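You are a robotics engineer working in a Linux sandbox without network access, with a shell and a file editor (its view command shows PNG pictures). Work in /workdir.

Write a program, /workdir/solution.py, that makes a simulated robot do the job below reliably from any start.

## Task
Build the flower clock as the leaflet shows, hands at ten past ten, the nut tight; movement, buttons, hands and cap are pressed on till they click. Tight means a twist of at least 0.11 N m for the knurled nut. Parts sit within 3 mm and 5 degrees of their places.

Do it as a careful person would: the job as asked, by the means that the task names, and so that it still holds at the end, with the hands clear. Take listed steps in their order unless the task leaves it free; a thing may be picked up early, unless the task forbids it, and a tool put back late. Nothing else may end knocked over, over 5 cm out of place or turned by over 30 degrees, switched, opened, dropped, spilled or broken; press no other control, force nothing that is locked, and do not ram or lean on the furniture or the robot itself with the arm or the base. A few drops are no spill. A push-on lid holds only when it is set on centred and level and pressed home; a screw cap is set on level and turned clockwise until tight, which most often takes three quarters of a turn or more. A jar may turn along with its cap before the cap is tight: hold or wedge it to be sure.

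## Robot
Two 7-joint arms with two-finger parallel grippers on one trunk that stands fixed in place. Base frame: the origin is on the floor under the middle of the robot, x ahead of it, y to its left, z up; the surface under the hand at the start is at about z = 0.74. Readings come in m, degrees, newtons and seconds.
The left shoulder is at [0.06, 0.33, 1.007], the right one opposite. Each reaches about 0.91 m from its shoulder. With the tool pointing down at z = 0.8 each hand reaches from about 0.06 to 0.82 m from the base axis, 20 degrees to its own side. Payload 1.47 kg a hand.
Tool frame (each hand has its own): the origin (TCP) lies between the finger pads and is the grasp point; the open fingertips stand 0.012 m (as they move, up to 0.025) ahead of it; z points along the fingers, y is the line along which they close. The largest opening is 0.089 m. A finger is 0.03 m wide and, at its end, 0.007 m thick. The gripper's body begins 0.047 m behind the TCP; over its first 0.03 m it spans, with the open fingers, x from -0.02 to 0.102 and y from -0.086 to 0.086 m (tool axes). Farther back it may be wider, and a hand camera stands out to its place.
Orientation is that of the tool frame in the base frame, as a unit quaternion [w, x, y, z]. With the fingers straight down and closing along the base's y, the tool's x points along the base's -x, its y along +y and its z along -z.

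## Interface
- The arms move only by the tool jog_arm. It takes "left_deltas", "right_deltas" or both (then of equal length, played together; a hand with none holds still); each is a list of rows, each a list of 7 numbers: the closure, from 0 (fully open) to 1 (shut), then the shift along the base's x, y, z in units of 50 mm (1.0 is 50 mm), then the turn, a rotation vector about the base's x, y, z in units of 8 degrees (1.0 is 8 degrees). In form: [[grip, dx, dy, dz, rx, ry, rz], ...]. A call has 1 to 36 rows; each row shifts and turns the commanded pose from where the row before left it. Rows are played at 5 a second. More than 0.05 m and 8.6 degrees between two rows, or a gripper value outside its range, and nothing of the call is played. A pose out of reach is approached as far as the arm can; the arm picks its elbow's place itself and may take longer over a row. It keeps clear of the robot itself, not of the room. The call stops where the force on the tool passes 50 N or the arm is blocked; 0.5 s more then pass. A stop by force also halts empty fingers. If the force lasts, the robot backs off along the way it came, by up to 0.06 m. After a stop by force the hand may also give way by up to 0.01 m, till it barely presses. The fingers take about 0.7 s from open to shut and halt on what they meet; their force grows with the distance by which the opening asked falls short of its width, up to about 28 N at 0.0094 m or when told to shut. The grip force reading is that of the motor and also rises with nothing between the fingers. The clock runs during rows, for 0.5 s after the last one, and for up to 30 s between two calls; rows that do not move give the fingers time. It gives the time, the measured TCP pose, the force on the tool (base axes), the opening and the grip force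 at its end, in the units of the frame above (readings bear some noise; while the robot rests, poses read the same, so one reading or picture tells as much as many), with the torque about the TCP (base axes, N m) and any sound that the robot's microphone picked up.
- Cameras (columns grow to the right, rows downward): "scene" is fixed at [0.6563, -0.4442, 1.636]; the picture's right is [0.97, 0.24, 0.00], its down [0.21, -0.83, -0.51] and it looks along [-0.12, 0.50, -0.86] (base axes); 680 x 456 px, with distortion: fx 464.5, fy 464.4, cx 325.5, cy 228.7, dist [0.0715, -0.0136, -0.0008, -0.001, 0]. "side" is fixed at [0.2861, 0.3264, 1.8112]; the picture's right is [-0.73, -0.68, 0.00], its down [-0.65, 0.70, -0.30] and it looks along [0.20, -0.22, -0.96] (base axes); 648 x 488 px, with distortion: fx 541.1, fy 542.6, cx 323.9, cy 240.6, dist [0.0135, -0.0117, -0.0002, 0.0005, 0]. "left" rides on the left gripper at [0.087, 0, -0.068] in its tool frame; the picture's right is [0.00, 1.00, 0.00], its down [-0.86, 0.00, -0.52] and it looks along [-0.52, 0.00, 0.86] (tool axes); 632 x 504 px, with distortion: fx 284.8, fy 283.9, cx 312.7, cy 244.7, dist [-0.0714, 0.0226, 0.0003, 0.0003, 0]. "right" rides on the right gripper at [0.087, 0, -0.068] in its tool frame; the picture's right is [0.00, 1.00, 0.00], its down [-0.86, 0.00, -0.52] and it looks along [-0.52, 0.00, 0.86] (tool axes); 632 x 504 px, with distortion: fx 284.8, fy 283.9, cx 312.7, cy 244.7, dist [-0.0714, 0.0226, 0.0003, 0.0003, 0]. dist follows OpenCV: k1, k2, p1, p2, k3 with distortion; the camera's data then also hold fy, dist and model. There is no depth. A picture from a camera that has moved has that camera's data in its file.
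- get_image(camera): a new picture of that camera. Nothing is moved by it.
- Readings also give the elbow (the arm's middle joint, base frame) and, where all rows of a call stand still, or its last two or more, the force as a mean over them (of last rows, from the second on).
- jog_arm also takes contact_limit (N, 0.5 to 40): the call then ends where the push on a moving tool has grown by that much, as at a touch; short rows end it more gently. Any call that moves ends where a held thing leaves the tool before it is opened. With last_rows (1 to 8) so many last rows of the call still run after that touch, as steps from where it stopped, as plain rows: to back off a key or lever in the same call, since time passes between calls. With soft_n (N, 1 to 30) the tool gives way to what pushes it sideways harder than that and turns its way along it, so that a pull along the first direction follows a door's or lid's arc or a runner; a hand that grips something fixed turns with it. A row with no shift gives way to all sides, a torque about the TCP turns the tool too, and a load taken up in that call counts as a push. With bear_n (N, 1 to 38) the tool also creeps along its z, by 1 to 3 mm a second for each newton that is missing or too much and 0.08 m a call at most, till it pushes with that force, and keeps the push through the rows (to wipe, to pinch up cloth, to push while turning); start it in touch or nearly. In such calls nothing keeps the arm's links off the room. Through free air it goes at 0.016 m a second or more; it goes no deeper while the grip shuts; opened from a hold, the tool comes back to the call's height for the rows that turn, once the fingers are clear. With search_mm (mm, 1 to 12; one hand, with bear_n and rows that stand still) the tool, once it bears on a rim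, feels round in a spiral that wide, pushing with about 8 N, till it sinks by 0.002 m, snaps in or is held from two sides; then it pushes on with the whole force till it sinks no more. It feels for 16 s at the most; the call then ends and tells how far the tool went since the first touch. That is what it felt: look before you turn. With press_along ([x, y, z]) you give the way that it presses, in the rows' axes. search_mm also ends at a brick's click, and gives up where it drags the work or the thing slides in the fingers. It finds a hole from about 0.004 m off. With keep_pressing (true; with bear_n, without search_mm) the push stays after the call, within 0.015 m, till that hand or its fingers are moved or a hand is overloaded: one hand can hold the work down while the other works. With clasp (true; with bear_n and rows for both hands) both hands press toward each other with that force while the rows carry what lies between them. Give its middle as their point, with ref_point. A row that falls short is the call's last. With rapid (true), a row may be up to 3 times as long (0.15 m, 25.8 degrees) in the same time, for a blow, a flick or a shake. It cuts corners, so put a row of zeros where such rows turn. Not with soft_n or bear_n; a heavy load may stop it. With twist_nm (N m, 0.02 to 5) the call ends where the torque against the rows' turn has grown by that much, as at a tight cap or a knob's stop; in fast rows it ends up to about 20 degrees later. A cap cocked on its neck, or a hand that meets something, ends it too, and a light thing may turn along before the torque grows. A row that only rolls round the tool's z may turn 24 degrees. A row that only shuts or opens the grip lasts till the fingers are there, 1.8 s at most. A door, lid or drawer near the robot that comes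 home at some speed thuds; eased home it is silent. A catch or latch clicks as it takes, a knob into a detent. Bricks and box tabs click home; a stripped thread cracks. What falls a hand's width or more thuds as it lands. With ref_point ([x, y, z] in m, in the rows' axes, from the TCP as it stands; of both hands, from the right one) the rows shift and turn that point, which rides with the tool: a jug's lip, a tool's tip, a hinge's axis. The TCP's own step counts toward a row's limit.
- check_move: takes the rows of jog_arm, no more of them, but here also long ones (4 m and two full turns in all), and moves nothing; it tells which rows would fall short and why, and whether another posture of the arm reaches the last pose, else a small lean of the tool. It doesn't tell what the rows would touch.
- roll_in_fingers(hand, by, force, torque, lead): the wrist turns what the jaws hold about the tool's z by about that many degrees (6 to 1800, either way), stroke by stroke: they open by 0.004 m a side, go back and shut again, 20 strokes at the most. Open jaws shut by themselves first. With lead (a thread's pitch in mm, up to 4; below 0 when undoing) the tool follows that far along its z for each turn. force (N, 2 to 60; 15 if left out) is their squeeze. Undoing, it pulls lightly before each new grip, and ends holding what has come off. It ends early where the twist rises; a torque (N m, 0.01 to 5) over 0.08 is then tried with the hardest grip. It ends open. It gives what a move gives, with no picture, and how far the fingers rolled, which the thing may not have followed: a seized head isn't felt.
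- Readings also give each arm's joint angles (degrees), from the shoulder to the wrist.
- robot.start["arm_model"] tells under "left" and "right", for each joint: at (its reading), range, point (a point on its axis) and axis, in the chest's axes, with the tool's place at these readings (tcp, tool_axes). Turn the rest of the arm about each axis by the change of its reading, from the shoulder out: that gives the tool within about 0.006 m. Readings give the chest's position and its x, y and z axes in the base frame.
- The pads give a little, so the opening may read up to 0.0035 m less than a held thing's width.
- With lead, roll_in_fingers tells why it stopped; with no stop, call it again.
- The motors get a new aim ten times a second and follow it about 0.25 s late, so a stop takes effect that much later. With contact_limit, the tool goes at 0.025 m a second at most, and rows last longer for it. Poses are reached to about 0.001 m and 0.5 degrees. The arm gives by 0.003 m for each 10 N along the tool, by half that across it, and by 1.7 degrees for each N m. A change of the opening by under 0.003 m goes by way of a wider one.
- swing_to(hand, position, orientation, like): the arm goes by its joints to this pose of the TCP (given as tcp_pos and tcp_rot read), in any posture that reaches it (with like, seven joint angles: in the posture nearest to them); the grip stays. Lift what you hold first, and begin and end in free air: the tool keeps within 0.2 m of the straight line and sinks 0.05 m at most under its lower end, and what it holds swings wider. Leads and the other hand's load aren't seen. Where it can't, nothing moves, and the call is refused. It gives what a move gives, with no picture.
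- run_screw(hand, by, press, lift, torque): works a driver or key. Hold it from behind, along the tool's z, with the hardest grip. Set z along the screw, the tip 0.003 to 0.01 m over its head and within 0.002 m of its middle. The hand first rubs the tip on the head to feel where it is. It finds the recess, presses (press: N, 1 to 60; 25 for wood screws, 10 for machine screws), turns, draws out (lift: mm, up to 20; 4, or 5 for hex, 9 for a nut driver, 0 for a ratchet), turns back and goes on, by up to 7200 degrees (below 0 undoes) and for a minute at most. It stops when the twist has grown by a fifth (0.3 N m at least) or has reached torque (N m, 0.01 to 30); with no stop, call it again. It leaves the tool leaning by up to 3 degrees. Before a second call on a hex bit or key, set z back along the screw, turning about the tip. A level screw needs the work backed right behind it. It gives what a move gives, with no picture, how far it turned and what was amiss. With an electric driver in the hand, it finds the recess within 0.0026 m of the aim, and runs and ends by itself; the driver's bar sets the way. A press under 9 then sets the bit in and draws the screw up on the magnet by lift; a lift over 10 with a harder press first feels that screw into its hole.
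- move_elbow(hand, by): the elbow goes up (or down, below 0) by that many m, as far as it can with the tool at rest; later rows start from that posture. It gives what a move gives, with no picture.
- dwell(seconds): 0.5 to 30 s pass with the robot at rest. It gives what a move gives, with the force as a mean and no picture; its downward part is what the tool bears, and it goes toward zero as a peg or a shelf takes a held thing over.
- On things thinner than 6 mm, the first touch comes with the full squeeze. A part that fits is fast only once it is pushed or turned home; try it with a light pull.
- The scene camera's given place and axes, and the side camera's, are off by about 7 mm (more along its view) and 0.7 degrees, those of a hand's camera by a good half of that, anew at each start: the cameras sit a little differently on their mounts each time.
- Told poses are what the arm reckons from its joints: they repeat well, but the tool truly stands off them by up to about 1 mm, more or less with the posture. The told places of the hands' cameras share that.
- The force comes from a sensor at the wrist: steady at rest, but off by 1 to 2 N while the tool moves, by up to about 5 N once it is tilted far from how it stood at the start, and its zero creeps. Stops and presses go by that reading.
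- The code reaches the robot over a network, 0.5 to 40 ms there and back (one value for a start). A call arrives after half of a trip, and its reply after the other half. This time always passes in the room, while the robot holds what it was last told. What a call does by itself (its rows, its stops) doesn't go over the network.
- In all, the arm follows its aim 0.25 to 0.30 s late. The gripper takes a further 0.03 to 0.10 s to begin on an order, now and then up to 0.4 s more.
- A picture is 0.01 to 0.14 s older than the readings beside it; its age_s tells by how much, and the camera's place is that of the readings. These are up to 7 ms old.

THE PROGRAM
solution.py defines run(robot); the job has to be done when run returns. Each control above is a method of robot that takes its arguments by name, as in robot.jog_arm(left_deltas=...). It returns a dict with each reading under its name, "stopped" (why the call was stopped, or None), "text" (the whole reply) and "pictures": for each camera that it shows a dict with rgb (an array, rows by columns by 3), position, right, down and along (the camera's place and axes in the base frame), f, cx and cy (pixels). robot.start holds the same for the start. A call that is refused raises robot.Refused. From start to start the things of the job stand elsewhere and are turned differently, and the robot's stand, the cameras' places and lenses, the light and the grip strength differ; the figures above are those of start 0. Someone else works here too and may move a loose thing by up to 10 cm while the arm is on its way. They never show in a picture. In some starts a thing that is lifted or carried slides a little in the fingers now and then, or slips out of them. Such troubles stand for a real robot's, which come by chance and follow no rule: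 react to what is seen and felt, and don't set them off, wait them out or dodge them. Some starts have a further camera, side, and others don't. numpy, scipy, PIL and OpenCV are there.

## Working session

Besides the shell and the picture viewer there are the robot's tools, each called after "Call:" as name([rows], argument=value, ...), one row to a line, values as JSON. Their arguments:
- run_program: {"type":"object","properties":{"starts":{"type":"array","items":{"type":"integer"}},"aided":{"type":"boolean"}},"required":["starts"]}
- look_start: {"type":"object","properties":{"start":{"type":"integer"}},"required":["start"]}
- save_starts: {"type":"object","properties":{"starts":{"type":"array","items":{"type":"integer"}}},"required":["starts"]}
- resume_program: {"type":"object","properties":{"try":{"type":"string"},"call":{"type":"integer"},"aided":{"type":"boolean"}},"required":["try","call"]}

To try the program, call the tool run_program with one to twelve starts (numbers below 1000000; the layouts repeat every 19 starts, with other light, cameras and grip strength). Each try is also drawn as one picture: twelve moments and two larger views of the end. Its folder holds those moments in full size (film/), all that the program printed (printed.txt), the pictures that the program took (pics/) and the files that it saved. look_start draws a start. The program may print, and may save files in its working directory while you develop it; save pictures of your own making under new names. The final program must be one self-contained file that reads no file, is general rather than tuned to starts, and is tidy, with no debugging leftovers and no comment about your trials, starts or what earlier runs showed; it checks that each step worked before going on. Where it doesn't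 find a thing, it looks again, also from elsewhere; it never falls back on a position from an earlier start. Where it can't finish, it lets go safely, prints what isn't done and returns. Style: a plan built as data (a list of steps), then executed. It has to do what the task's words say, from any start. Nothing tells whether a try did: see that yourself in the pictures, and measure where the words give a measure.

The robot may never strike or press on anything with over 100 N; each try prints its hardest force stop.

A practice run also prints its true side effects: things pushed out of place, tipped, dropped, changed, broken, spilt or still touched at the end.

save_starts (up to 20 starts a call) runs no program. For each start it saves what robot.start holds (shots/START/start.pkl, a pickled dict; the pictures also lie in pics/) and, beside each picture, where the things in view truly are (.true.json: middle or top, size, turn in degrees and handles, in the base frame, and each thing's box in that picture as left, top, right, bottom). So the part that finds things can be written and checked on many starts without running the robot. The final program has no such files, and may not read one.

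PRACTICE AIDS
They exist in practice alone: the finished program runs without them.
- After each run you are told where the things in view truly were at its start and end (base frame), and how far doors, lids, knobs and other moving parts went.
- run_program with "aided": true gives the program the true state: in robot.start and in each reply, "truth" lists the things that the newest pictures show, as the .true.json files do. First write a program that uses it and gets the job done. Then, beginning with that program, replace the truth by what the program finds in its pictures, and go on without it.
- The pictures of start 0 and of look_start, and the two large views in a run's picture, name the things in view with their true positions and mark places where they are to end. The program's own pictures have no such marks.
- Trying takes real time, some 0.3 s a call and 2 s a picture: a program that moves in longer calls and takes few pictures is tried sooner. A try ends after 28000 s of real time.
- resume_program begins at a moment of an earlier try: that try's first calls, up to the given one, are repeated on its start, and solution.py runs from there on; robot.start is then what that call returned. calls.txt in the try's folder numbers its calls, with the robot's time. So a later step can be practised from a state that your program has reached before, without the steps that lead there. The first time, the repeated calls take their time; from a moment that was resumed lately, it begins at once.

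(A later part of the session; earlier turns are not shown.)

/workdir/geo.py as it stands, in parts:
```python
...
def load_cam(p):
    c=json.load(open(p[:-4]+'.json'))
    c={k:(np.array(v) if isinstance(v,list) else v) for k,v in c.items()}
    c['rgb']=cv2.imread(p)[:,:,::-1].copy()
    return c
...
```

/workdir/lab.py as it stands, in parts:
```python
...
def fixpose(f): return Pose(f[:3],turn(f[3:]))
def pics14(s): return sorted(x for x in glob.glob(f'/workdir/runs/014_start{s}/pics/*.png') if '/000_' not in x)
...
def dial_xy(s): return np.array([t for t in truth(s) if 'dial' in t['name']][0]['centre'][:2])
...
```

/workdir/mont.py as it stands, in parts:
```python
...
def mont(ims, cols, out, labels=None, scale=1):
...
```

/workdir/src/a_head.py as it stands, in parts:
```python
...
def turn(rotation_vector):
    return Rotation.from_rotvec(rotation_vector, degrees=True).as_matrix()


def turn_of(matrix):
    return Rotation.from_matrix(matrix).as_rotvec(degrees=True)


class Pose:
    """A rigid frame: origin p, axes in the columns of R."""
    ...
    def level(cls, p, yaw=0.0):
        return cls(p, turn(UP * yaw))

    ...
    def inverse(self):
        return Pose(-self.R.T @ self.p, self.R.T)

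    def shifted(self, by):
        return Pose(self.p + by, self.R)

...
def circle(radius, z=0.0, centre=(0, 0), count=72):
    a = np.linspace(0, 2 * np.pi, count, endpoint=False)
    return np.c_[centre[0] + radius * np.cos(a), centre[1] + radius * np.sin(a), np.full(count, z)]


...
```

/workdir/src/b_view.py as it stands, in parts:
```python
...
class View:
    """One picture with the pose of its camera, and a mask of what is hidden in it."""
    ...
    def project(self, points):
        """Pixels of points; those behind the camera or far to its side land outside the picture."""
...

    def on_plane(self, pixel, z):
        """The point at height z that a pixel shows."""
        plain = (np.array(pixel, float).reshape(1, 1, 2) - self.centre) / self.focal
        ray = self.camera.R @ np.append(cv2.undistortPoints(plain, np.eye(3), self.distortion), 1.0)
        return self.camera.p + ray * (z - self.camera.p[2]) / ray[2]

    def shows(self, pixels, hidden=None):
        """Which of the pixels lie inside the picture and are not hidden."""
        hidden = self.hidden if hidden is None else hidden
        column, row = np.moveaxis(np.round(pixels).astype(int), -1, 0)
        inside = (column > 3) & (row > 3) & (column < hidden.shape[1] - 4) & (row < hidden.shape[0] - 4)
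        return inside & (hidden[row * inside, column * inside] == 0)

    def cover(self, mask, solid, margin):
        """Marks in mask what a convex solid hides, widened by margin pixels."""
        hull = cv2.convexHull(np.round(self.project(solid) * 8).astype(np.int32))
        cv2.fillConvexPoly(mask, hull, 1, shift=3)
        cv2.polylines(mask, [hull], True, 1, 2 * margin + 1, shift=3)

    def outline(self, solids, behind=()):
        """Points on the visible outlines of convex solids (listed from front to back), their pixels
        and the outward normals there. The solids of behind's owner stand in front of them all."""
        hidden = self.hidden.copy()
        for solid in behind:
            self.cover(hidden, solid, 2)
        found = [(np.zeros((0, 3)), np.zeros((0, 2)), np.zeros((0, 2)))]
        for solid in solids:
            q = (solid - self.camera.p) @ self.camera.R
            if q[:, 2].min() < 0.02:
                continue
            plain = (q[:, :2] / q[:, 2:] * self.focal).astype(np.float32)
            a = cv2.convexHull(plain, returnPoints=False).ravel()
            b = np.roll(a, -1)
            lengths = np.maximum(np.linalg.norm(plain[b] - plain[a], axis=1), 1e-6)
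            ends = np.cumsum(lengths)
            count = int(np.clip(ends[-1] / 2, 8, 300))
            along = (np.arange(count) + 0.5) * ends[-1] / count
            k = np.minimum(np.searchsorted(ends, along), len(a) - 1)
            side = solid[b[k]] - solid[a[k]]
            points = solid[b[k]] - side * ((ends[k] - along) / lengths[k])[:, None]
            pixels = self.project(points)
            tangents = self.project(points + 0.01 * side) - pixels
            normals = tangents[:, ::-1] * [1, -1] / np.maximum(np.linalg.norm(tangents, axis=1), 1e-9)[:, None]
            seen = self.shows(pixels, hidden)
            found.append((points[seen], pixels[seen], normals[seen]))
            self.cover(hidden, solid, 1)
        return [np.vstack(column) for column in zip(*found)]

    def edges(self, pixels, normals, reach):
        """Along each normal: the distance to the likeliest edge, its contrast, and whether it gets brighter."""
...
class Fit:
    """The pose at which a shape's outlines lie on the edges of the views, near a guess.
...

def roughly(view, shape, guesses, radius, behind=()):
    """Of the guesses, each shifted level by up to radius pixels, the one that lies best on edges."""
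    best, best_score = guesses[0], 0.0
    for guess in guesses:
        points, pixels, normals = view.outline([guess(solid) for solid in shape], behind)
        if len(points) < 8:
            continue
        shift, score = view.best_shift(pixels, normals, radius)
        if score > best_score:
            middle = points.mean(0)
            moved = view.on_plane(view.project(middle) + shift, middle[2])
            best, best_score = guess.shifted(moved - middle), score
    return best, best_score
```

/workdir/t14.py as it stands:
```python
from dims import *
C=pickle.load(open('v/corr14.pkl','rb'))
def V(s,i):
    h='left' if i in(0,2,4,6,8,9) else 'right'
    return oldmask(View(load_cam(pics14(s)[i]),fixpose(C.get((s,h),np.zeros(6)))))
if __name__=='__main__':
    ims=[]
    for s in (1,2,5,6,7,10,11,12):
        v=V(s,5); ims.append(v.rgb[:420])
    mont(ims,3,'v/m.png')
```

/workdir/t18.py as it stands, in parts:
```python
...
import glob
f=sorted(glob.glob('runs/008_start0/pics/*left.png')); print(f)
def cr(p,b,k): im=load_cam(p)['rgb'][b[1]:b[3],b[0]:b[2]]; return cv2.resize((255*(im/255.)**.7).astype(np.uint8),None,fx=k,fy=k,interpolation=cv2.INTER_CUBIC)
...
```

View /workdir/v/m.png

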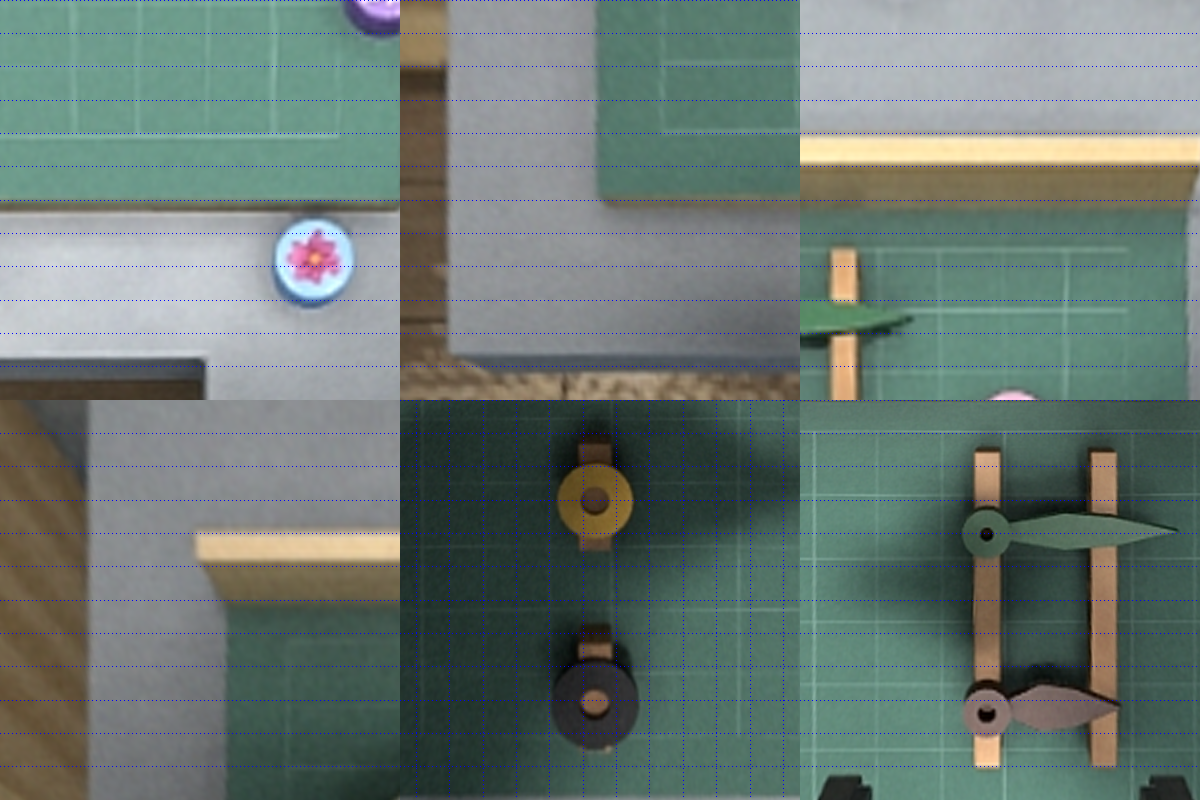

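```bash
cd /workdir && cat > t19.py <<'E'
from t14 import *
def cr(p,b,k): im=load_cam(p)['rgb'][b[1]:b[3],b[0]:b[2]]; return cv2.resize((255*(im/255.)**.7).astype(np.uint8),None,fx=k,fy=k,interpolation=cv2.INTER_CUBIC)
P='runs/005_start0/pics/'
ims=[cr(P+'009_right.png',(166,100,466,400),2),cr(P+'014_right.png',(166,150,466,450),2),cr(P+'021_right.png',(166,150,466,450),2)]
f=sorted(glob.glob('runs/008_start0/film/*')); print(f); print(sorted(glob.glob('runs/01[123]_start0/pics/*')),sorted(glob.glob('runs/007_start0/pics/*')))
im=cv2.imread(sorted(glob.glob('runs/013_start0/film/*'))[-1])[...,::-1]; print(im.shape)
ims.append(cv2.resize(im[50:200,290:440],None,fx=4,fy=4,interpolation=cv2.INTER_CUBIC))
ims+=[cr('runs/008_start0/pics/094_left.png',(0,0,632,504),.95),cr('runs/008_start0/pics/112_left.png',(166,150,466,450),2)]
mont(ims,3,'v/m.png')
E
python t19.py | sed 's#runs/##g; s#_start0/pics##g' | cut -c1-1800
```

```text
['008_start0/film/00_28s.png', '008_start0/film/01_40s.png', '008_start0/film/02_51s.png', '008_start0/film/03_63s.png', '008_start0/film/04_75s.png', '008_start0/film/05_91s.png', '008_start0/film/06_102s.png', '008_start0/film/07_115s.png', '008_start0/film/08_129s.png', '008_start0/film/09_146s.png', '008_start0/film/10_163s.png', '008_start0/film/11_177s.png']
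['011/192_right.json', '011/192_right.png', '011/198_right.json', '011/198_right.png', '011/203_right.json', '011/203_right.png', '011/207_right.json', '011/207_right.png', '011/210_right.json', '011/210_right.png', '011/216_right.json', '011/216_right.png', '011/223_right.json', '011/223_right.png', '011/227_right.json', '011/227_right.png', '011/230_right.json', '011/230_right.png', '011/237_right.json', '011/237_right.png', '011/243_right.json', '011/243_right.png', '011/248_right.json', '011/248_right.png', '011/251_right.json', '011/251_right.png', '011/257_right.json', '011/257_right.png', '011/264_right.json', '011/264_right.png', '011/268_right.json', '011/268_right.png', '012/272_right.json', '012/272_right.png', '012/274_right.json', '012/274_right.png', '012/278_right.json', '012/278_right.png', '012/280_right.json', '012/280_right.png', '012/287_right.json', '012/287_right.png', '012/289_right.json', '012/289_right.png', '012/296_right.json', '012/296_right.png', '012/299_right.json', '012/299_right.png', '012/302_right.json', '012/302_right.png', '012/304_right.json', '012/304_right.png', '012/310_right.json', '012/310_right.png', '012/313_right.json', '012/313_right.png', '012/319_right.json', '012/319_right.png', '012/322_right.json', '012/322_right.png', '012/325_right.json', '012/325_right.png', '012/327_right.json', '012/327_right.png', '012/331_right.json', '012/331_right.png', '013/334_right.json', '013/334_right.png', '013/341_right.json', '013/341_right.png', '013/343_right.json', '013/343_right.png', '013/351_right.json', '013/351_right.png', '013/359_right.json', '013/359_right.png', '013/367_right.json', '013/367_right.png'] ['007/041_left.json', '007/041_left.png', '007/046_left.json', '007/046_left.png', '007/049_left.json', '007/049_left.png'
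(400, 640, 3)
```

View /workdir/v/m.png

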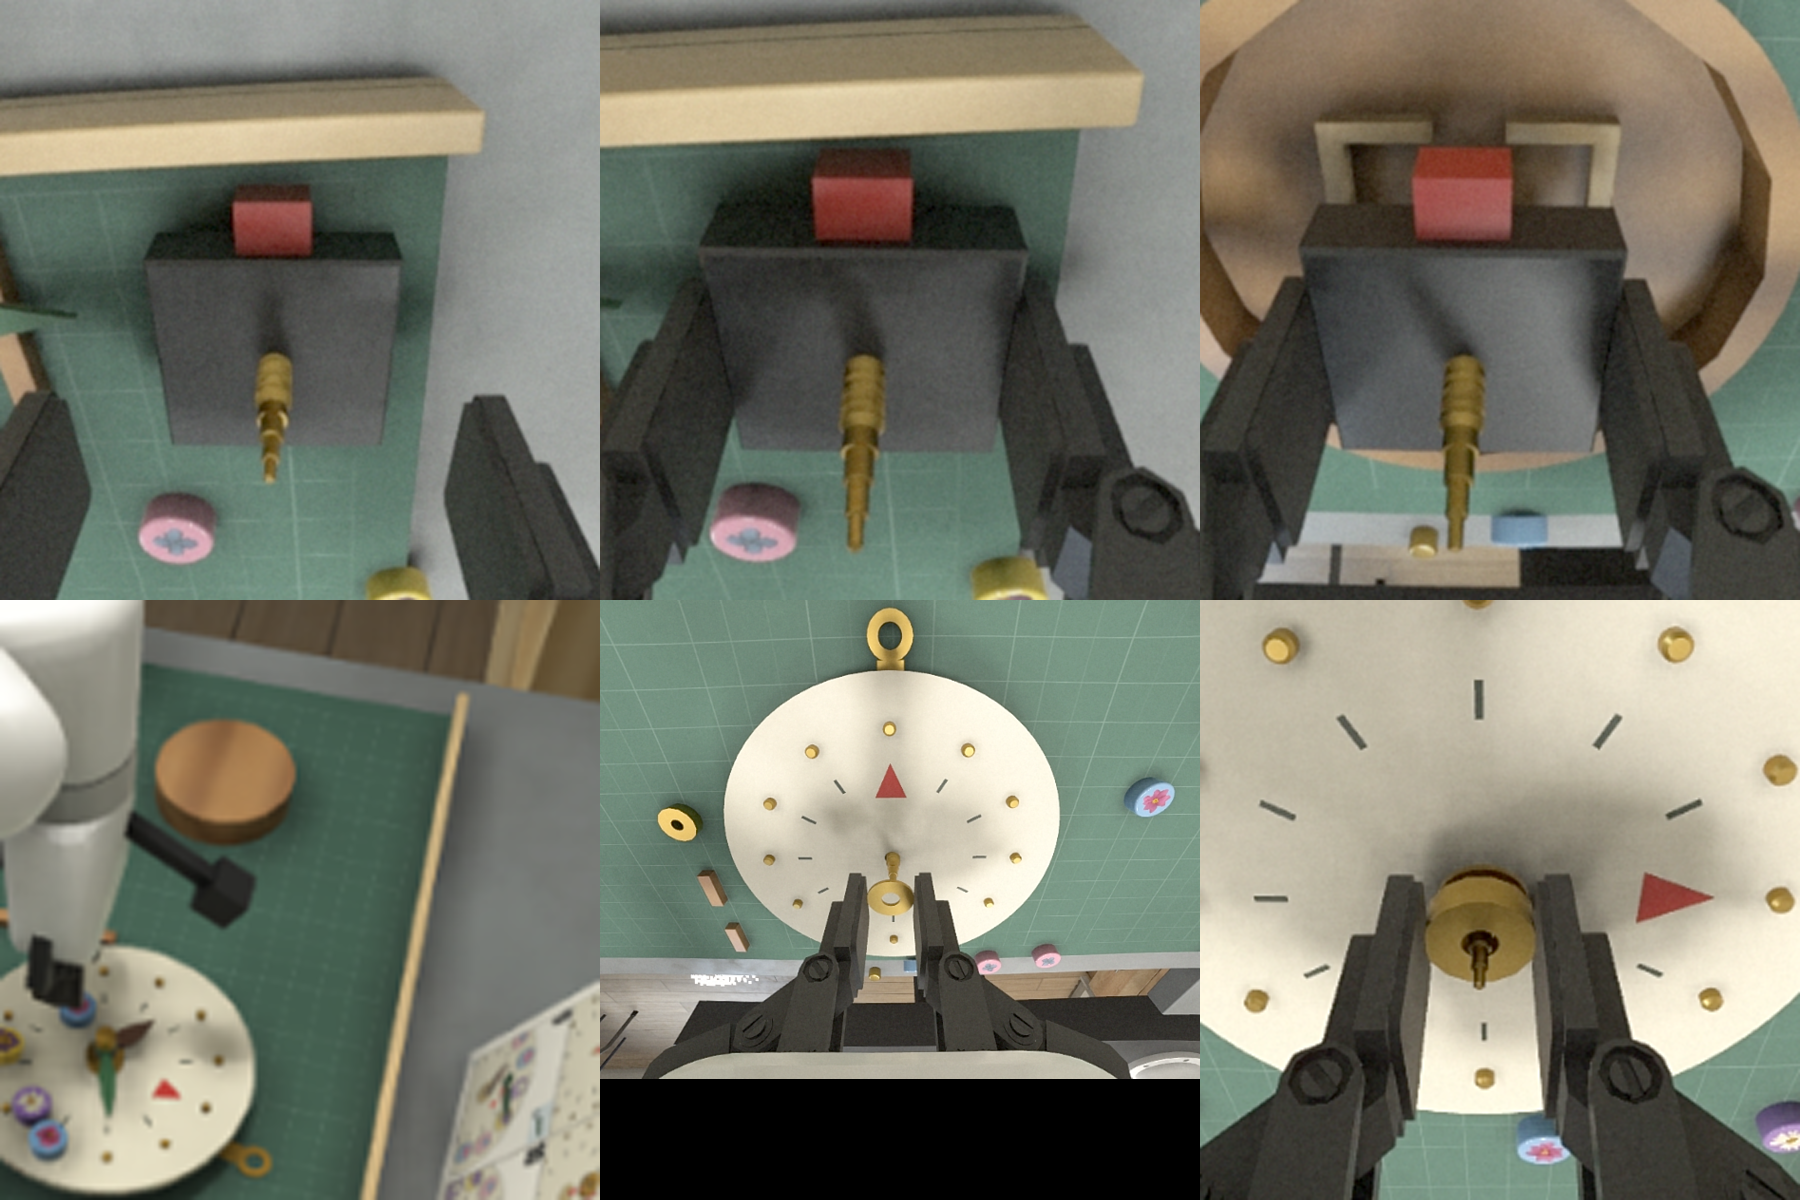

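View /workdir/v/m.png

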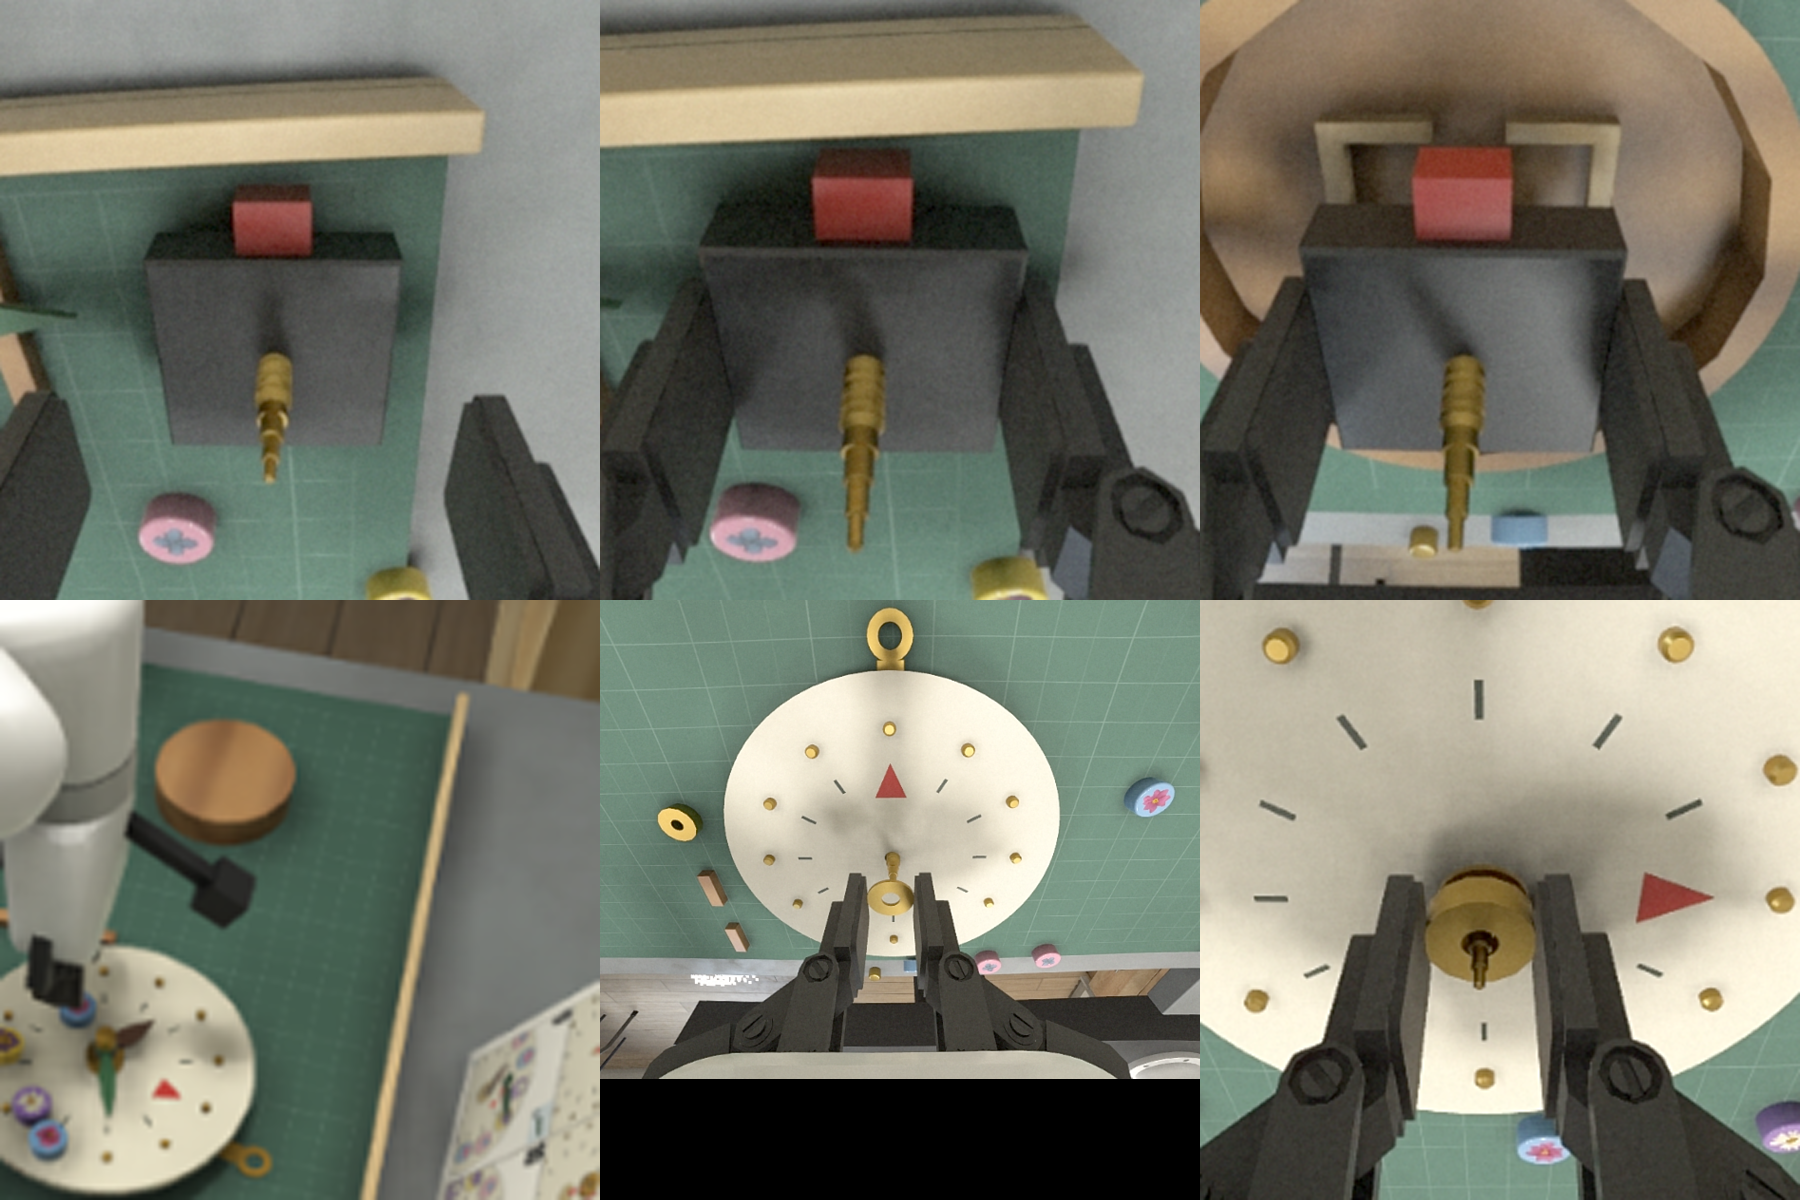

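```bash
cd /workdir && cat > src/d_gripper.py <<'E'


# ---------------------------------------------------------------- the gripper

OPEN = 88.8 * MM
CAMERA_MOUNT = Pose((0.0864, 0, -0.068), turn((0, -31.12, 0)) @ turn((0, 0, 90)))


def tip_reach(width):
    """How far the fingertips stand ahead of the TCP; they swing forward as they close."""
    return 55 * MM * np.cos(np.arcsin((35.465 * MM - (OPEN - width) / 2) / (55 * MM))) - 30.04 * MM


def pointing_down(yaw, lean=0.0):
    """Tool axes with the camera looking toward yaw; a positive lean raises the camera's side."""
    return turn(UP * yaw) @ turn((0, 180 + lean, 0))


def slab(half_width, ys, zs, corner):
    """A plate across y with rounded corners; sizes in mm."""
    arc = [(corner * (np.cos(a) - 1), corner * (np.sin(a) - 1)) for a in np.radians([0, 22.5, 45, 67.5, 90])]
    return np.array([(side * (half_width + x), y, end) for side in (1, -1) for y in ys
                     for x, z in arc for end in (zs[0] - z, zs[1] + z)]) * MM


FINGER = [slab(14.85, (0.05, 1.7), (-40.7, -1.35), 3.5), slab(16.87, (1.7, 6.07), (-41.7, -1.67), 3.7),
          box((-9.1, 9.1), (6.07, 12.8), (-46, -13.4))]


def both_sides(solids, width):
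    return [(solid + (0, width / 2, tip_reach(width))) * (1, side, 1) for side in (1, -1) for solid in solids]


def gripper_in_view(width):
    """Solids, in the tool's frame, of all of the gripper that its own camera sees."""
    knuckle = box((-16, 17), (4, 23), (-39, -52)) + (0, width / 2, tip_reach(width))
    link = np.vstack([knuckle, box((-16, 17), (9, 66), (-58, -62))])
    return both_sides(FINGER, width) + [link, link * (1, -1, 1), box((-20, 38), (-70, 70), (-56, -60))]
E
cat > t21.py <<'E'
from t14 import *
print(CAMERA_MOUNT.R.T, pointing_down(0), pointing_down(0,30)@[1,0,0])
ims=[]
for s,i in((3,8),(3,13),(3,14),(6,12),(12,14),(11,9)):
    v=V(s,i); w=max(pickle.load(open(f'runs/014_start{s}/log.pkl','rb'))[i][4],0); tool=v.told*CAMERA_MOUNT.inverse(); m=np.zeros_like(v.hidden)
    for x in gripper_in_view(w): v.cover(m,tool(x),2)
    im=(255*(v.rgb/255.)**.5).astype(np.uint8); cv2.drawContours(im,cv2.findContours(m,cv2.RETR_LIST,cv2.CHAIN_APPROX_NONE)[0],-1,(255,0,0),1); ims.append(im[250:])
mont(ims,3,'v/m.png')
E
python t21.py
```

```text
[[ 0.      1.      0.    ]
 [-0.8561  0.     -0.5168]
 [-0.5168  0.      0.8561]] [[-1.  0.  0.]
 [ 0.  1.  0.]
 [-0.  0. -1.]] [-0.866  0.     0.5  ]
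```

View /workdir/v/m.png

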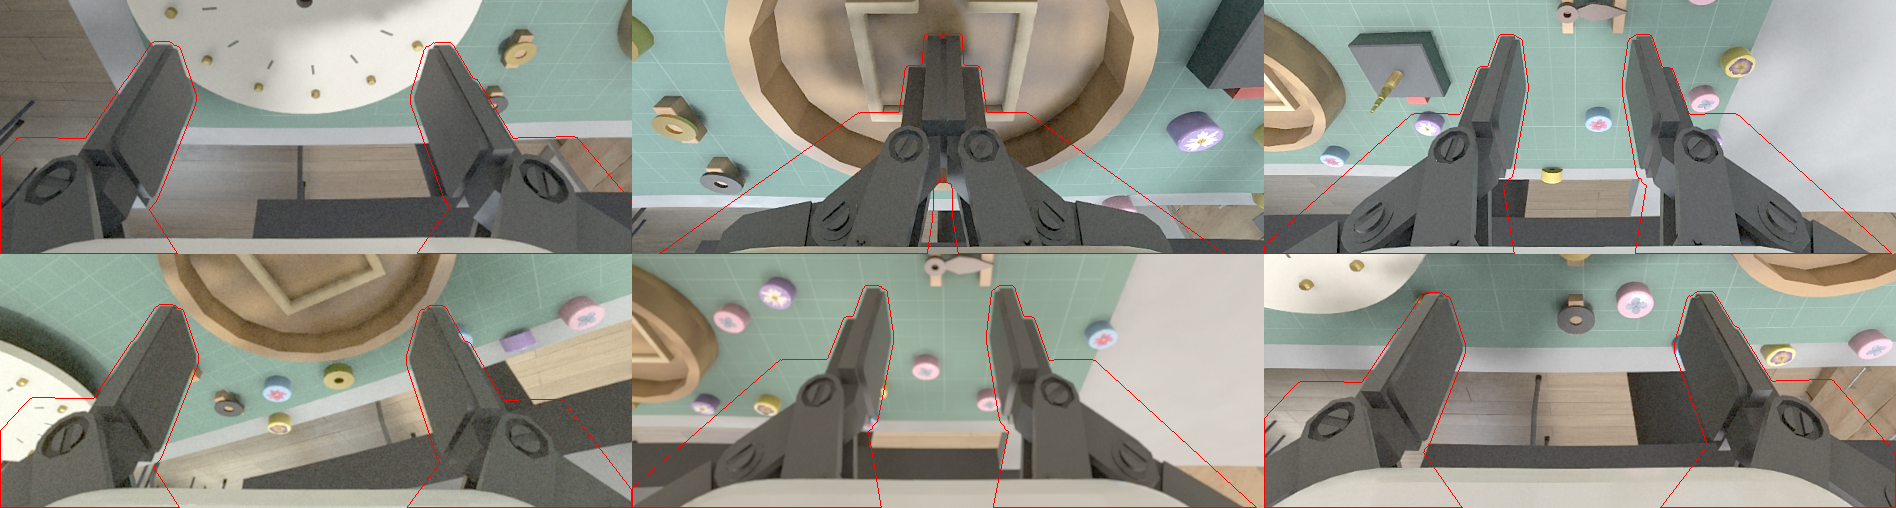

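```bash
cd /workdir && python - <<'E'
s=open('src/d_gripper.py').read()
i=s.index('def gripper_in_view')
s=s[:i]+'''def linkage(width):
    """Solids, in the tool's frame, that enclose what the hand's camera sees behind the fingers."""
    knuckle = box((-16, 17), (4, 19), (-41, -52)) + (0, width / 2, tip_reach(width))
    link = np.vstack([knuckle, box((-16, 17), (9, 66), (-58, -62))])
    return [link, link * (1, -1, 1), box((-20, 20), (-70, 70), (-45, -60))]


def camera_correction(view, level):
    """Where a hand's camera truly sits, relative to its told place, or None if the fingers are unclear.

    The seen pose of a level thing gives the camera's tilt; the open fingers give the rest.
    """
    view.camera = Pose(view.camera.p, turn(np.degrees(np.cross(level.R[:, 2], UP))) @ view.camera.R)
    view.hidden[:] = 0
    fingers, behind = both_sides(FINGER, view.width), [view.tool(solid) for solid in linkage(view.width)]
    guess, _ = roughly(view, fingers, [view.tool.shifted(UP * z * MM) for z in range(-12, 13, 3)], 28, behind)
    behind = [guess(solid) for solid in linkage(view.width)]
    fit = Fit([view], fingers, guess, [3 * MM] * 3 + [0.01, 0.01, 0.5], behind=behind)
    if fit.support < 0.6:
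        return None
    return view.told.inverse() * view.tool * fit.pose.inverse() * view.camera
'''
open('src/d_gripper.py','w').write(s)
E
cat > t22.py <<'E'
from t14 import *
E=[]
for (s,h),x in C.items():
    for i in ((4,8) if h=='left' else (10,12)):
        shape,c,z,y=(DIAL,dial_xy(s),.7795,35) if h=='left' else (CASE,dial_xy(s)-[.01,.3],.749,0)
        v=View(load_cam(pics14(s)[i])); v.width=pickle.load(open(f'runs/014_start{s}/log.pkl','rb'))[i][4]; v.tool=v.told*CAMERA_MOUNT.inverse()
        for q in both_sides(FINGER,v.width)+linkage(v.width): v.cover(v.hidden,v.tool(q),16)
        t=time.time(); g,sc=roughly(v,shape,[Pose.level((*c,z+dz),y) for dz in (-.006,-.002,.002,.006)],25)
        f=Fit([v],shape,g,[.005]*3+[1,1,2],reaches=(8,6,4,3,2,1.5)); k=camera_correction(v,f.pose)
        if k is None: print(s,h,i,None); continue
        a=CAMERA_MOUNT*k*fixpose(x).inverse()*CAMERA_MOUNT.inverse(); E.append(np.r_[s,h=='left',i,a((0,0,.03))*1000-[0,0,30],turn_of(a.R),time.time()-t])
E=np.array(E)
for i in (4,8,10,12): print(i,E[E[:,2]==i,3:].mean(0).round(2),E[E[:,2]==i,3:].std(0).round(2),abs(E[E[:,2]==i,3:]).max(0).round(2))
E
python t22.py
```

```text
2 right 12 None
3 left 4 None
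3 left 8 None
5 left 4 None
5 left 8 None
6 left 4 None
6 left 8 None
7 left 8 None
9 left 4 None
9 left 8 None
11 left 4 None
11 left 8 None
12 left 4 None
12 right 12 None
4 [-0.25  0.06 -0.07  0.04  0.06  0.12  0.67] [0.11 0.1  0.29 0.07 0.08 0.12 0.02] [0.45 0.23 0.61 0.17 0.17 0.3  0.71]
8 [-0.32 -0.04  0.01 -0.   -0.02  0.03  0.66] [0.15 0.11 0.26 0.03 0.08 0.03 0.02] [0.61 0.23 0.53 0.04 0.14 0.07 0.71]
10 [-0.34 -0.07 -0.08  0.04 -0.    0.05  0.65] [0.21 0.13 0.38 0.06 0.1  0.08 0.03] [0.76 0.24 0.72 0.14 0.21 0.23 0.7 ]
12 [-0.41 -0.07  0.03  0.03  0.08  0.03  0.65] [0.25 0.14 0.36 0.08 0.09 0.15 0.02] [0.98 0.26 0.7  0.14 0.26 0.25 0.7 ]
```

```bash
cd /workdir && python - <<'E'
s=open('src/d_gripper.py').read()
s=s.replace("return [(solid + (0, width / 2, tip_reach(width))) * (1, side, 1)","return [(solid + (0.3 * MM, width / 2, tip_reach(width))) * (1, side, 1)")
s=s.replace("if fit.support < 0.6:","global SUP; SUP=fit.support\n    if fit.support < 0.0:")
open('src/d_gripper.py','w').write(s)
E
sed -i 's/time.time()-t\])/__import__("lab").SUP])/' t22.py && echo 'print(E[E[:,-1]<.62].round(2))' >> t22.py && python t22.py
```

```text
4 [-1.1   0.12  1.16  0.02  0.04 -0.    0.55] [1.92 0.7  2.11 0.09 0.07 0.6  0.22] [4.95 1.39 5.8  0.18 0.17 1.88 0.86]
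8 [-1.37  0.22  1.41 -0.01 -0.04  0.08  0.55] [2.18 0.71 2.58 0.06 0.08 0.4  0.27] [5.38 1.5  5.75 0.16 0.22 1.29 0.84]
10 [-0.03 -0.07 -0.1   0.04 -0.    0.05  0.72] [0.18 0.13 0.35 0.06 0.1  0.09 0.09] [0.38 0.24 0.71 0.14 0.21 0.23 0.91]
12 [-0.12 -0.08  0.05  0.02  0.07  0.03  0.74] [0.23 0.14 0.35 0.07 0.09 0.14 0.1 ] [0.61 0.26 0.71 0.15 0.26 0.26 0.88]
[[ 2.    1.    4.   -0.15  0.05  0.11  0.11  0.11  0.25  0.61]
 [ 2.    0.   10.    0.09 -0.07 -0.1   0.02  0.11  0.1   0.61]
 [ 3.    1.    4.   -4.95 -0.87  4.99 -0.04 -0.02  0.76  0.17]
 [ 3.    1.    8.   -4.92 -0.32  5.43  0.03  0.04  0.14  0.15]
 [ 5.    1.    4.   -1.   -0.12  1.27 -0.01  0.07 -0.1   0.6 ]
 [ 6.    1.    4.   -4.42  1.24  5.8   0.18  0.   -1.88  0.24]
 [ 6.    1.    8.   -5.38  1.36  5.75 -0.16 -0.04 -0.35  0.15]
 [ 6.    0.   12.   -0.61 -0.24  0.22 -0.06  0.11 -0.15  0.6 ]
 [ 7.    1.    8.    1.07  1.5  -2.31 -0.05 -0.22  1.29  0.54]
 [ 8.    0.   12.   -0.16 -0.14  0.47  0.15  0.18  0.26  0.61]
 [ 9.    1.    4.   -1.48  1.39  1.59  0.05  0.04  0.13  0.32]
 [ 9.    1.    8.   -2.29  1.29  1.68 -0.03 -0.01 -0.41  0.33]
 [10.    1.    8.   -0.04  0.11 -0.54  0.02 -0.07  0.06  0.6 ]
 [11.    1.    4.   -3.11 -1.18  2.11 -0.14  0.09  0.29  0.35]
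 [11.    1.    8.   -4.44 -0.82  5.68  0.1  -0.05  0.14  0.15]
 [12.    1.    4.    1.42  0.62 -1.36 -0.07 -0.06  0.04  0.53]
 [12.    0.   12.   -0.4  -0.25  0.44 -0.04  0.09 -0.02  0.58]]
```

```bash
cd /workdir && python - <<'E'
s=open('src/b_view.py').read()
s=s.replace('''    def on_plane(self, pixel, z):
        """The point at height z that a pixel shows."""
        plain = (np.array(pixel, float).reshape(1, 1, 2) - self.centre) / self.focal
        ray = self.camera.R @ np.append(cv2.undistortPoints(plain, np.eye(3), self.distortion), 1.0)
        return self.camera.p + ray * (z - self.camera.p[2]) / ray[2]
''','''    def on_plane(self, pixel, point, normal=UP):
        """Where a pixel's ray meets the plane through a point."""
        plain = (np.array(pixel, float).reshape(1, 1, 2) - self.centre) / self.focal
        ray = self.camera.R @ np.append(cv2.undistortPoints(plain, np.eye(3), self.distortion), 1.0)
        return self.camera.p + ray * ((point - self.camera.p) @ normal) / (ray @ normal)
''')
s=s.replace('''def roughly(view, shape, guesses, radius, behind=()):
    """Of the guesses, each shifted level by up to radius pixels, the one that lies best on edges."""''','''def roughly(view, shape, guesses, radius, behind=(), normal=UP):
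    """Of the guesses, each shifted across normal by up to radius pixels, the one that lies best on edges."""''')
s=s.replace("view.on_plane(view.project(middle) + shift, middle[2])","view.on_plane(view.project(middle) + shift, middle, normal)")
s=s.replace('''        """Points on the visible outlines of convex solids (listed from front to back), their pixels
        and the outward normals there. The solids of behind's owner stand in front of them all."""''','''        """Points on the outlines of convex solids (listed from front to back) that are not hidden
        behind other solids, their pixels, and the outward normals there."""''')
open('src/b_view.py','w').write(s)
s=open('src/d_gripper.py').read()
s=s.replace('''    guess, _ = roughly(view, fingers, [view.tool.shifted(UP * z * MM) for z in range(-12, 13, 3)], 28, behind)
''','''    along = view.camera.R[:, 2]
    guess, _ = roughly(view, fingers, [view.tool.shifted(along * d * MM) for d in range(-14, 15, 2)], 24, behind, along)
''')
open('src/d_gripper.py','w').write(s)
E
time python t22.py
```

```text
4 [-0.04  0.02  0.16  0.02  0.04  0.07  0.68] [0.38 0.17 0.44 0.09 0.07 0.14 0.09] [1.   0.36 1.27 0.18 0.17 0.31 0.8 ]
8 [-0.09 -0.    0.18 -0.01 -0.04  0.06  0.7 ] [0.39 0.2  0.47 0.06 0.08 0.1  0.08] [1.1  0.51 1.28 0.16 0.23 0.3  0.79]
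10 [-0.07 -0.05 -0.16  0.04 -0.    0.06  0.71] [0.12 0.15 0.64 0.06 0.1  0.12 0.1 ] [0.24 0.31 1.89 0.14 0.21 0.34 0.86]
12 [-0.25 -0.06  0.19  0.02  0.07  0.05  0.7 ] [0.38 0.14 0.28 0.07 0.09 0.1  0.1 ] [0.83 0.24 0.71 0.15 0.26 0.22 0.85]
[[ 2.    0.   12.   -0.83  0.01  0.71 -0.01 -0.05  0.14  0.52]
 [ 3.    0.   12.   -0.81 -0.24  0.34  0.04  0.05  0.11  0.62]
 [ 4.    0.   10.   -0.12 -0.04 -0.73  0.14  0.01  0.06  0.61]
 [ 5.    1.    4.   -1.   -0.12  1.27 -0.01  0.07 -0.1   0.61]
 [ 5.    1.    8.   -1.1  -0.17  1.28  0.   -0.04 -0.05  0.6 ]
 [ 6.    1.    4.    0.73  0.14  0.01  0.18 -0.    0.23  0.56]
 [ 9.    1.    4.    0.11  0.36  0.5   0.05  0.04  0.2   0.51]
 [ 9.    1.    8.   -0.07  0.51  0.73 -0.03 -0.01  0.3   0.55]
 [10.    1.    8.   -0.03  0.11 -0.55  0.02 -0.07  0.06  0.59]
 [12.    0.   10.   -0.12  0.15  0.49  0.02 -0.02  0.34  0.56]
 [12.    0.   12.   -0.39 -0.24  0.46 -0.04  0.09 -0.01  0.58]]
real	0m32.640s
user	0m32.170s
sys	0m0.643s
```

```bash
cd /workdir && python - <<'E'
s=open('src/d_gripper.py').read()
i=s.index("    view.hidden[:] = 0")
s=s[:i]+'''    fingers, along = both_sides(FINGER, view.width), view.camera.R[:, 2]
    view.hidden = view.mask([view.tool(solid) for solid in linkage(view.width)], 12)
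    guesses = [view.tool.shifted(along * depth * MM) for depth in range(-14, 15, 2)]
    seen = roughly(view, fingers, guesses, 24, normal=along)[0]
    for rim in (9, 5, 5):
        inside = cv2.erode(view.mask([seen(solid) for solid in fingers]), np.ones((rim, rim), np.uint8))
        view.hidden = inside | view.mask([seen(solid) for solid in linkage(view.width)], 2)
        fit = Fit([view], fingers, Pose(seen.p, view.tool.R), [3 * MM] * 3 + [0.01, 0.01, 0.5])
        seen = fit.pose
    global SUP; SUP=fit.support
    return view.told.inverse() * view.tool * seen.inverse() * view.camera if fit.support > 0.0 else None
'''
open('src/d_gripper.py','w').write(s)
s=open('src/b_view.py').read()
s=s.replace('''    def outline(self''','''    def mask(self, solids, margin=0):
        mask = np.zeros_like(self.hidden)
        for solid in solids:
            self.cover(mask, solid, margin)
        return mask

    def outline(self''')
s=s.replace('''        hidden = self.hidden.copy()
        for solid in behind:
            self.cover(hidden, solid, 2)
''','''        hidden = self.hidden | self.mask(behind, 2)
''')
open('src/b_view.py','w').write(s)
E
sed -i 's/<.62/<.75/' t22.py; time python t22.py
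```

```text
4 [0.07 0.02 0.04 0.02 0.04 0.07 0.91] [0.29 0.14 0.28 0.09 0.07 0.13 0.04] [0.76 0.26 0.61 0.18 0.17 0.35 0.96]
8 [ 0.04 -0.02  0.07 -0.01 -0.04  0.03  0.9 ] [0.29 0.14 0.3  0.06 0.08 0.07 0.04] [0.7  0.23 0.54 0.16 0.23 0.17 0.94]
10 [-0.02 -0.06 -0.09  0.04 -0.    0.06  0.93] [0.17 0.14 0.34 0.06 0.1  0.09 0.04] [0.35 0.24 0.72 0.14 0.21 0.25 0.97]
12 [ 0.04 -0.06 -0.09  0.03  0.07  0.03  0.89] [0.18 0.13 0.32 0.07 0.09 0.13 0.06] [0.43 0.25 0.7  0.15 0.26 0.24 0.97]
[]
real	0m28.392s
user	0m28.241s
sys	0m0.348s
```

```bash
cd /workdir && sed -i '/global SUP/d; s/fit.support > 0.0 else/fit.support > 0.7 else/' src/d_gripper.py && python - <<'E'
s=open('t20.py').read()
s=s.replace("v.shows(v.project(p+circle(.02,count=8))).all()","v.shows(v.project(p+circle(.014,count=8))).mean()>.7").replace(".001,.17)",".001,.24)").replace("but(),.005,.2)","but(),.005,.25)").replace("nut(),.004,.22)","nut(),.004,.25)").replace("if f.support>.6","if f.support>.5").replace("def mov(a=28,h=16.5,tx=40,tw=8,t0=3,t1=14,r0=3.8,h0=32","def mov(a=28,h=14.5,tx=40,tw=8,t0=1,t1=12,r0=3.9,h0=31")
s=s.replace("def VV(s,i):\n    if (s,i) not in cache: cache[s,i]=V(s,i)","""def VV(s,i):
    if (s,i) not in cache:
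        v=cache[s,i]=V(s,i); w=max(pickle.load(open(f'runs/014_start{s}/log.pkl','rb'))[i][4],0); v.tool=v.told*CAMERA_MOUNT.inverse(); v.width=w
        v.hidden=v.mask([v.tool(x) for x in both_sides(FINGER,w)+linkage(w)],2)""")
open('t20.py','w').write(s)
E
python t20.py
```

```text
movement 9 21
med 0.288 bloom [-0.06 -0.06 -0.14 -0.24 -0.25 -0.06 -0.08 -0.17 -0.56]
a=27.95±0.01, h=14.06±0.05, tx=39.85±0.05, tw=7.94±0.04, t0=0.04±0.11, t1=11.56±0.07, r0=3.98±0.03, h0=29.29±0.09, h3=49.24±0.12
button 36 44
med 0.156 bloom [-0.02 -0.11 -0.08  0.1  -0.05 -0.08  0.08 -0.11 -0.03 -0.15  0.08 -0.13 -0.08 -0.03 -0.15 -0.13  0.07 -0.06  0.14 -0.05  0.01  0.02  0.12 -0.02  0.03  0.14 -0.02  0.22 -0.13  0.04  0.06 -0.01  0.01
  0.11  0.08  0.12]
R=11.77±0.03, h=10.23±0.09, f=0.07±0.16, f0=-0.09±0.04
knurled 17 28
med 0.174 bloom [ 0.08  0.04 -0.03  0.1   0.01 -0.05  0.16  0.16  0.18  0.09  0.11 -0.09 -0.02  0.04 -0.06  0.21  0.05]
R=12.37±0.02, h=7.97±0.05, r=4.05±0.02
rubber 12 12
med 0.171 bloom [-0.71 -0.78 -0.78 -0.77 -0.73 -0.68 -0.67 -0.77 -0.7  -0.74 -0.76 -0.71]
R=12.83±0.05, h=0.59±0.10, r=4.36±0.04
brass 22 35
med 0.242 bloom [-0.01 -0.09 -0.17 -0.04 -0.09  0.02 -0.03 -0.12  0.03 -0.21  0.1  -0.04 -0.17  0.05 -0.02  0.02  0.06 -0.24 -0.11  0.05 -0.09  0.11]
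R=11.02±0.02, h=1.51±0.04, r=4.33±0.02
med 0.18 bloom [ 0.03  0.08 -0.12  0.07  0.07 -0.05 -0.07 -0.08 -0.   -0.01  0.04]
R=7.09±0.05, h=4.57±0.19, r=2.39±0.06, L=39.82±0.14, w=5.66±0.13, m=17.05±0.18, bw=1.08±0.17, z0=-0.08±0.22, z1=4.64±0.21
[  0.0698  -0.2752 -89.4164]
med 0.241 bloom [-0.04  0.   -0.12 -0.03  0.02 -0.05 -0.06 -0.05  0.02 -0.07  0.01]
R=7.03±0.05, h=1.91±0.27, r=1.80±0.05, L=55.56±0.17, w=5.57±0.07, m=26.35±0.21, bw=2.12±0.07, z0=-2.01±0.27, z1=0.43±0.27
[  0.1209  -0.275  -89.9528]
```

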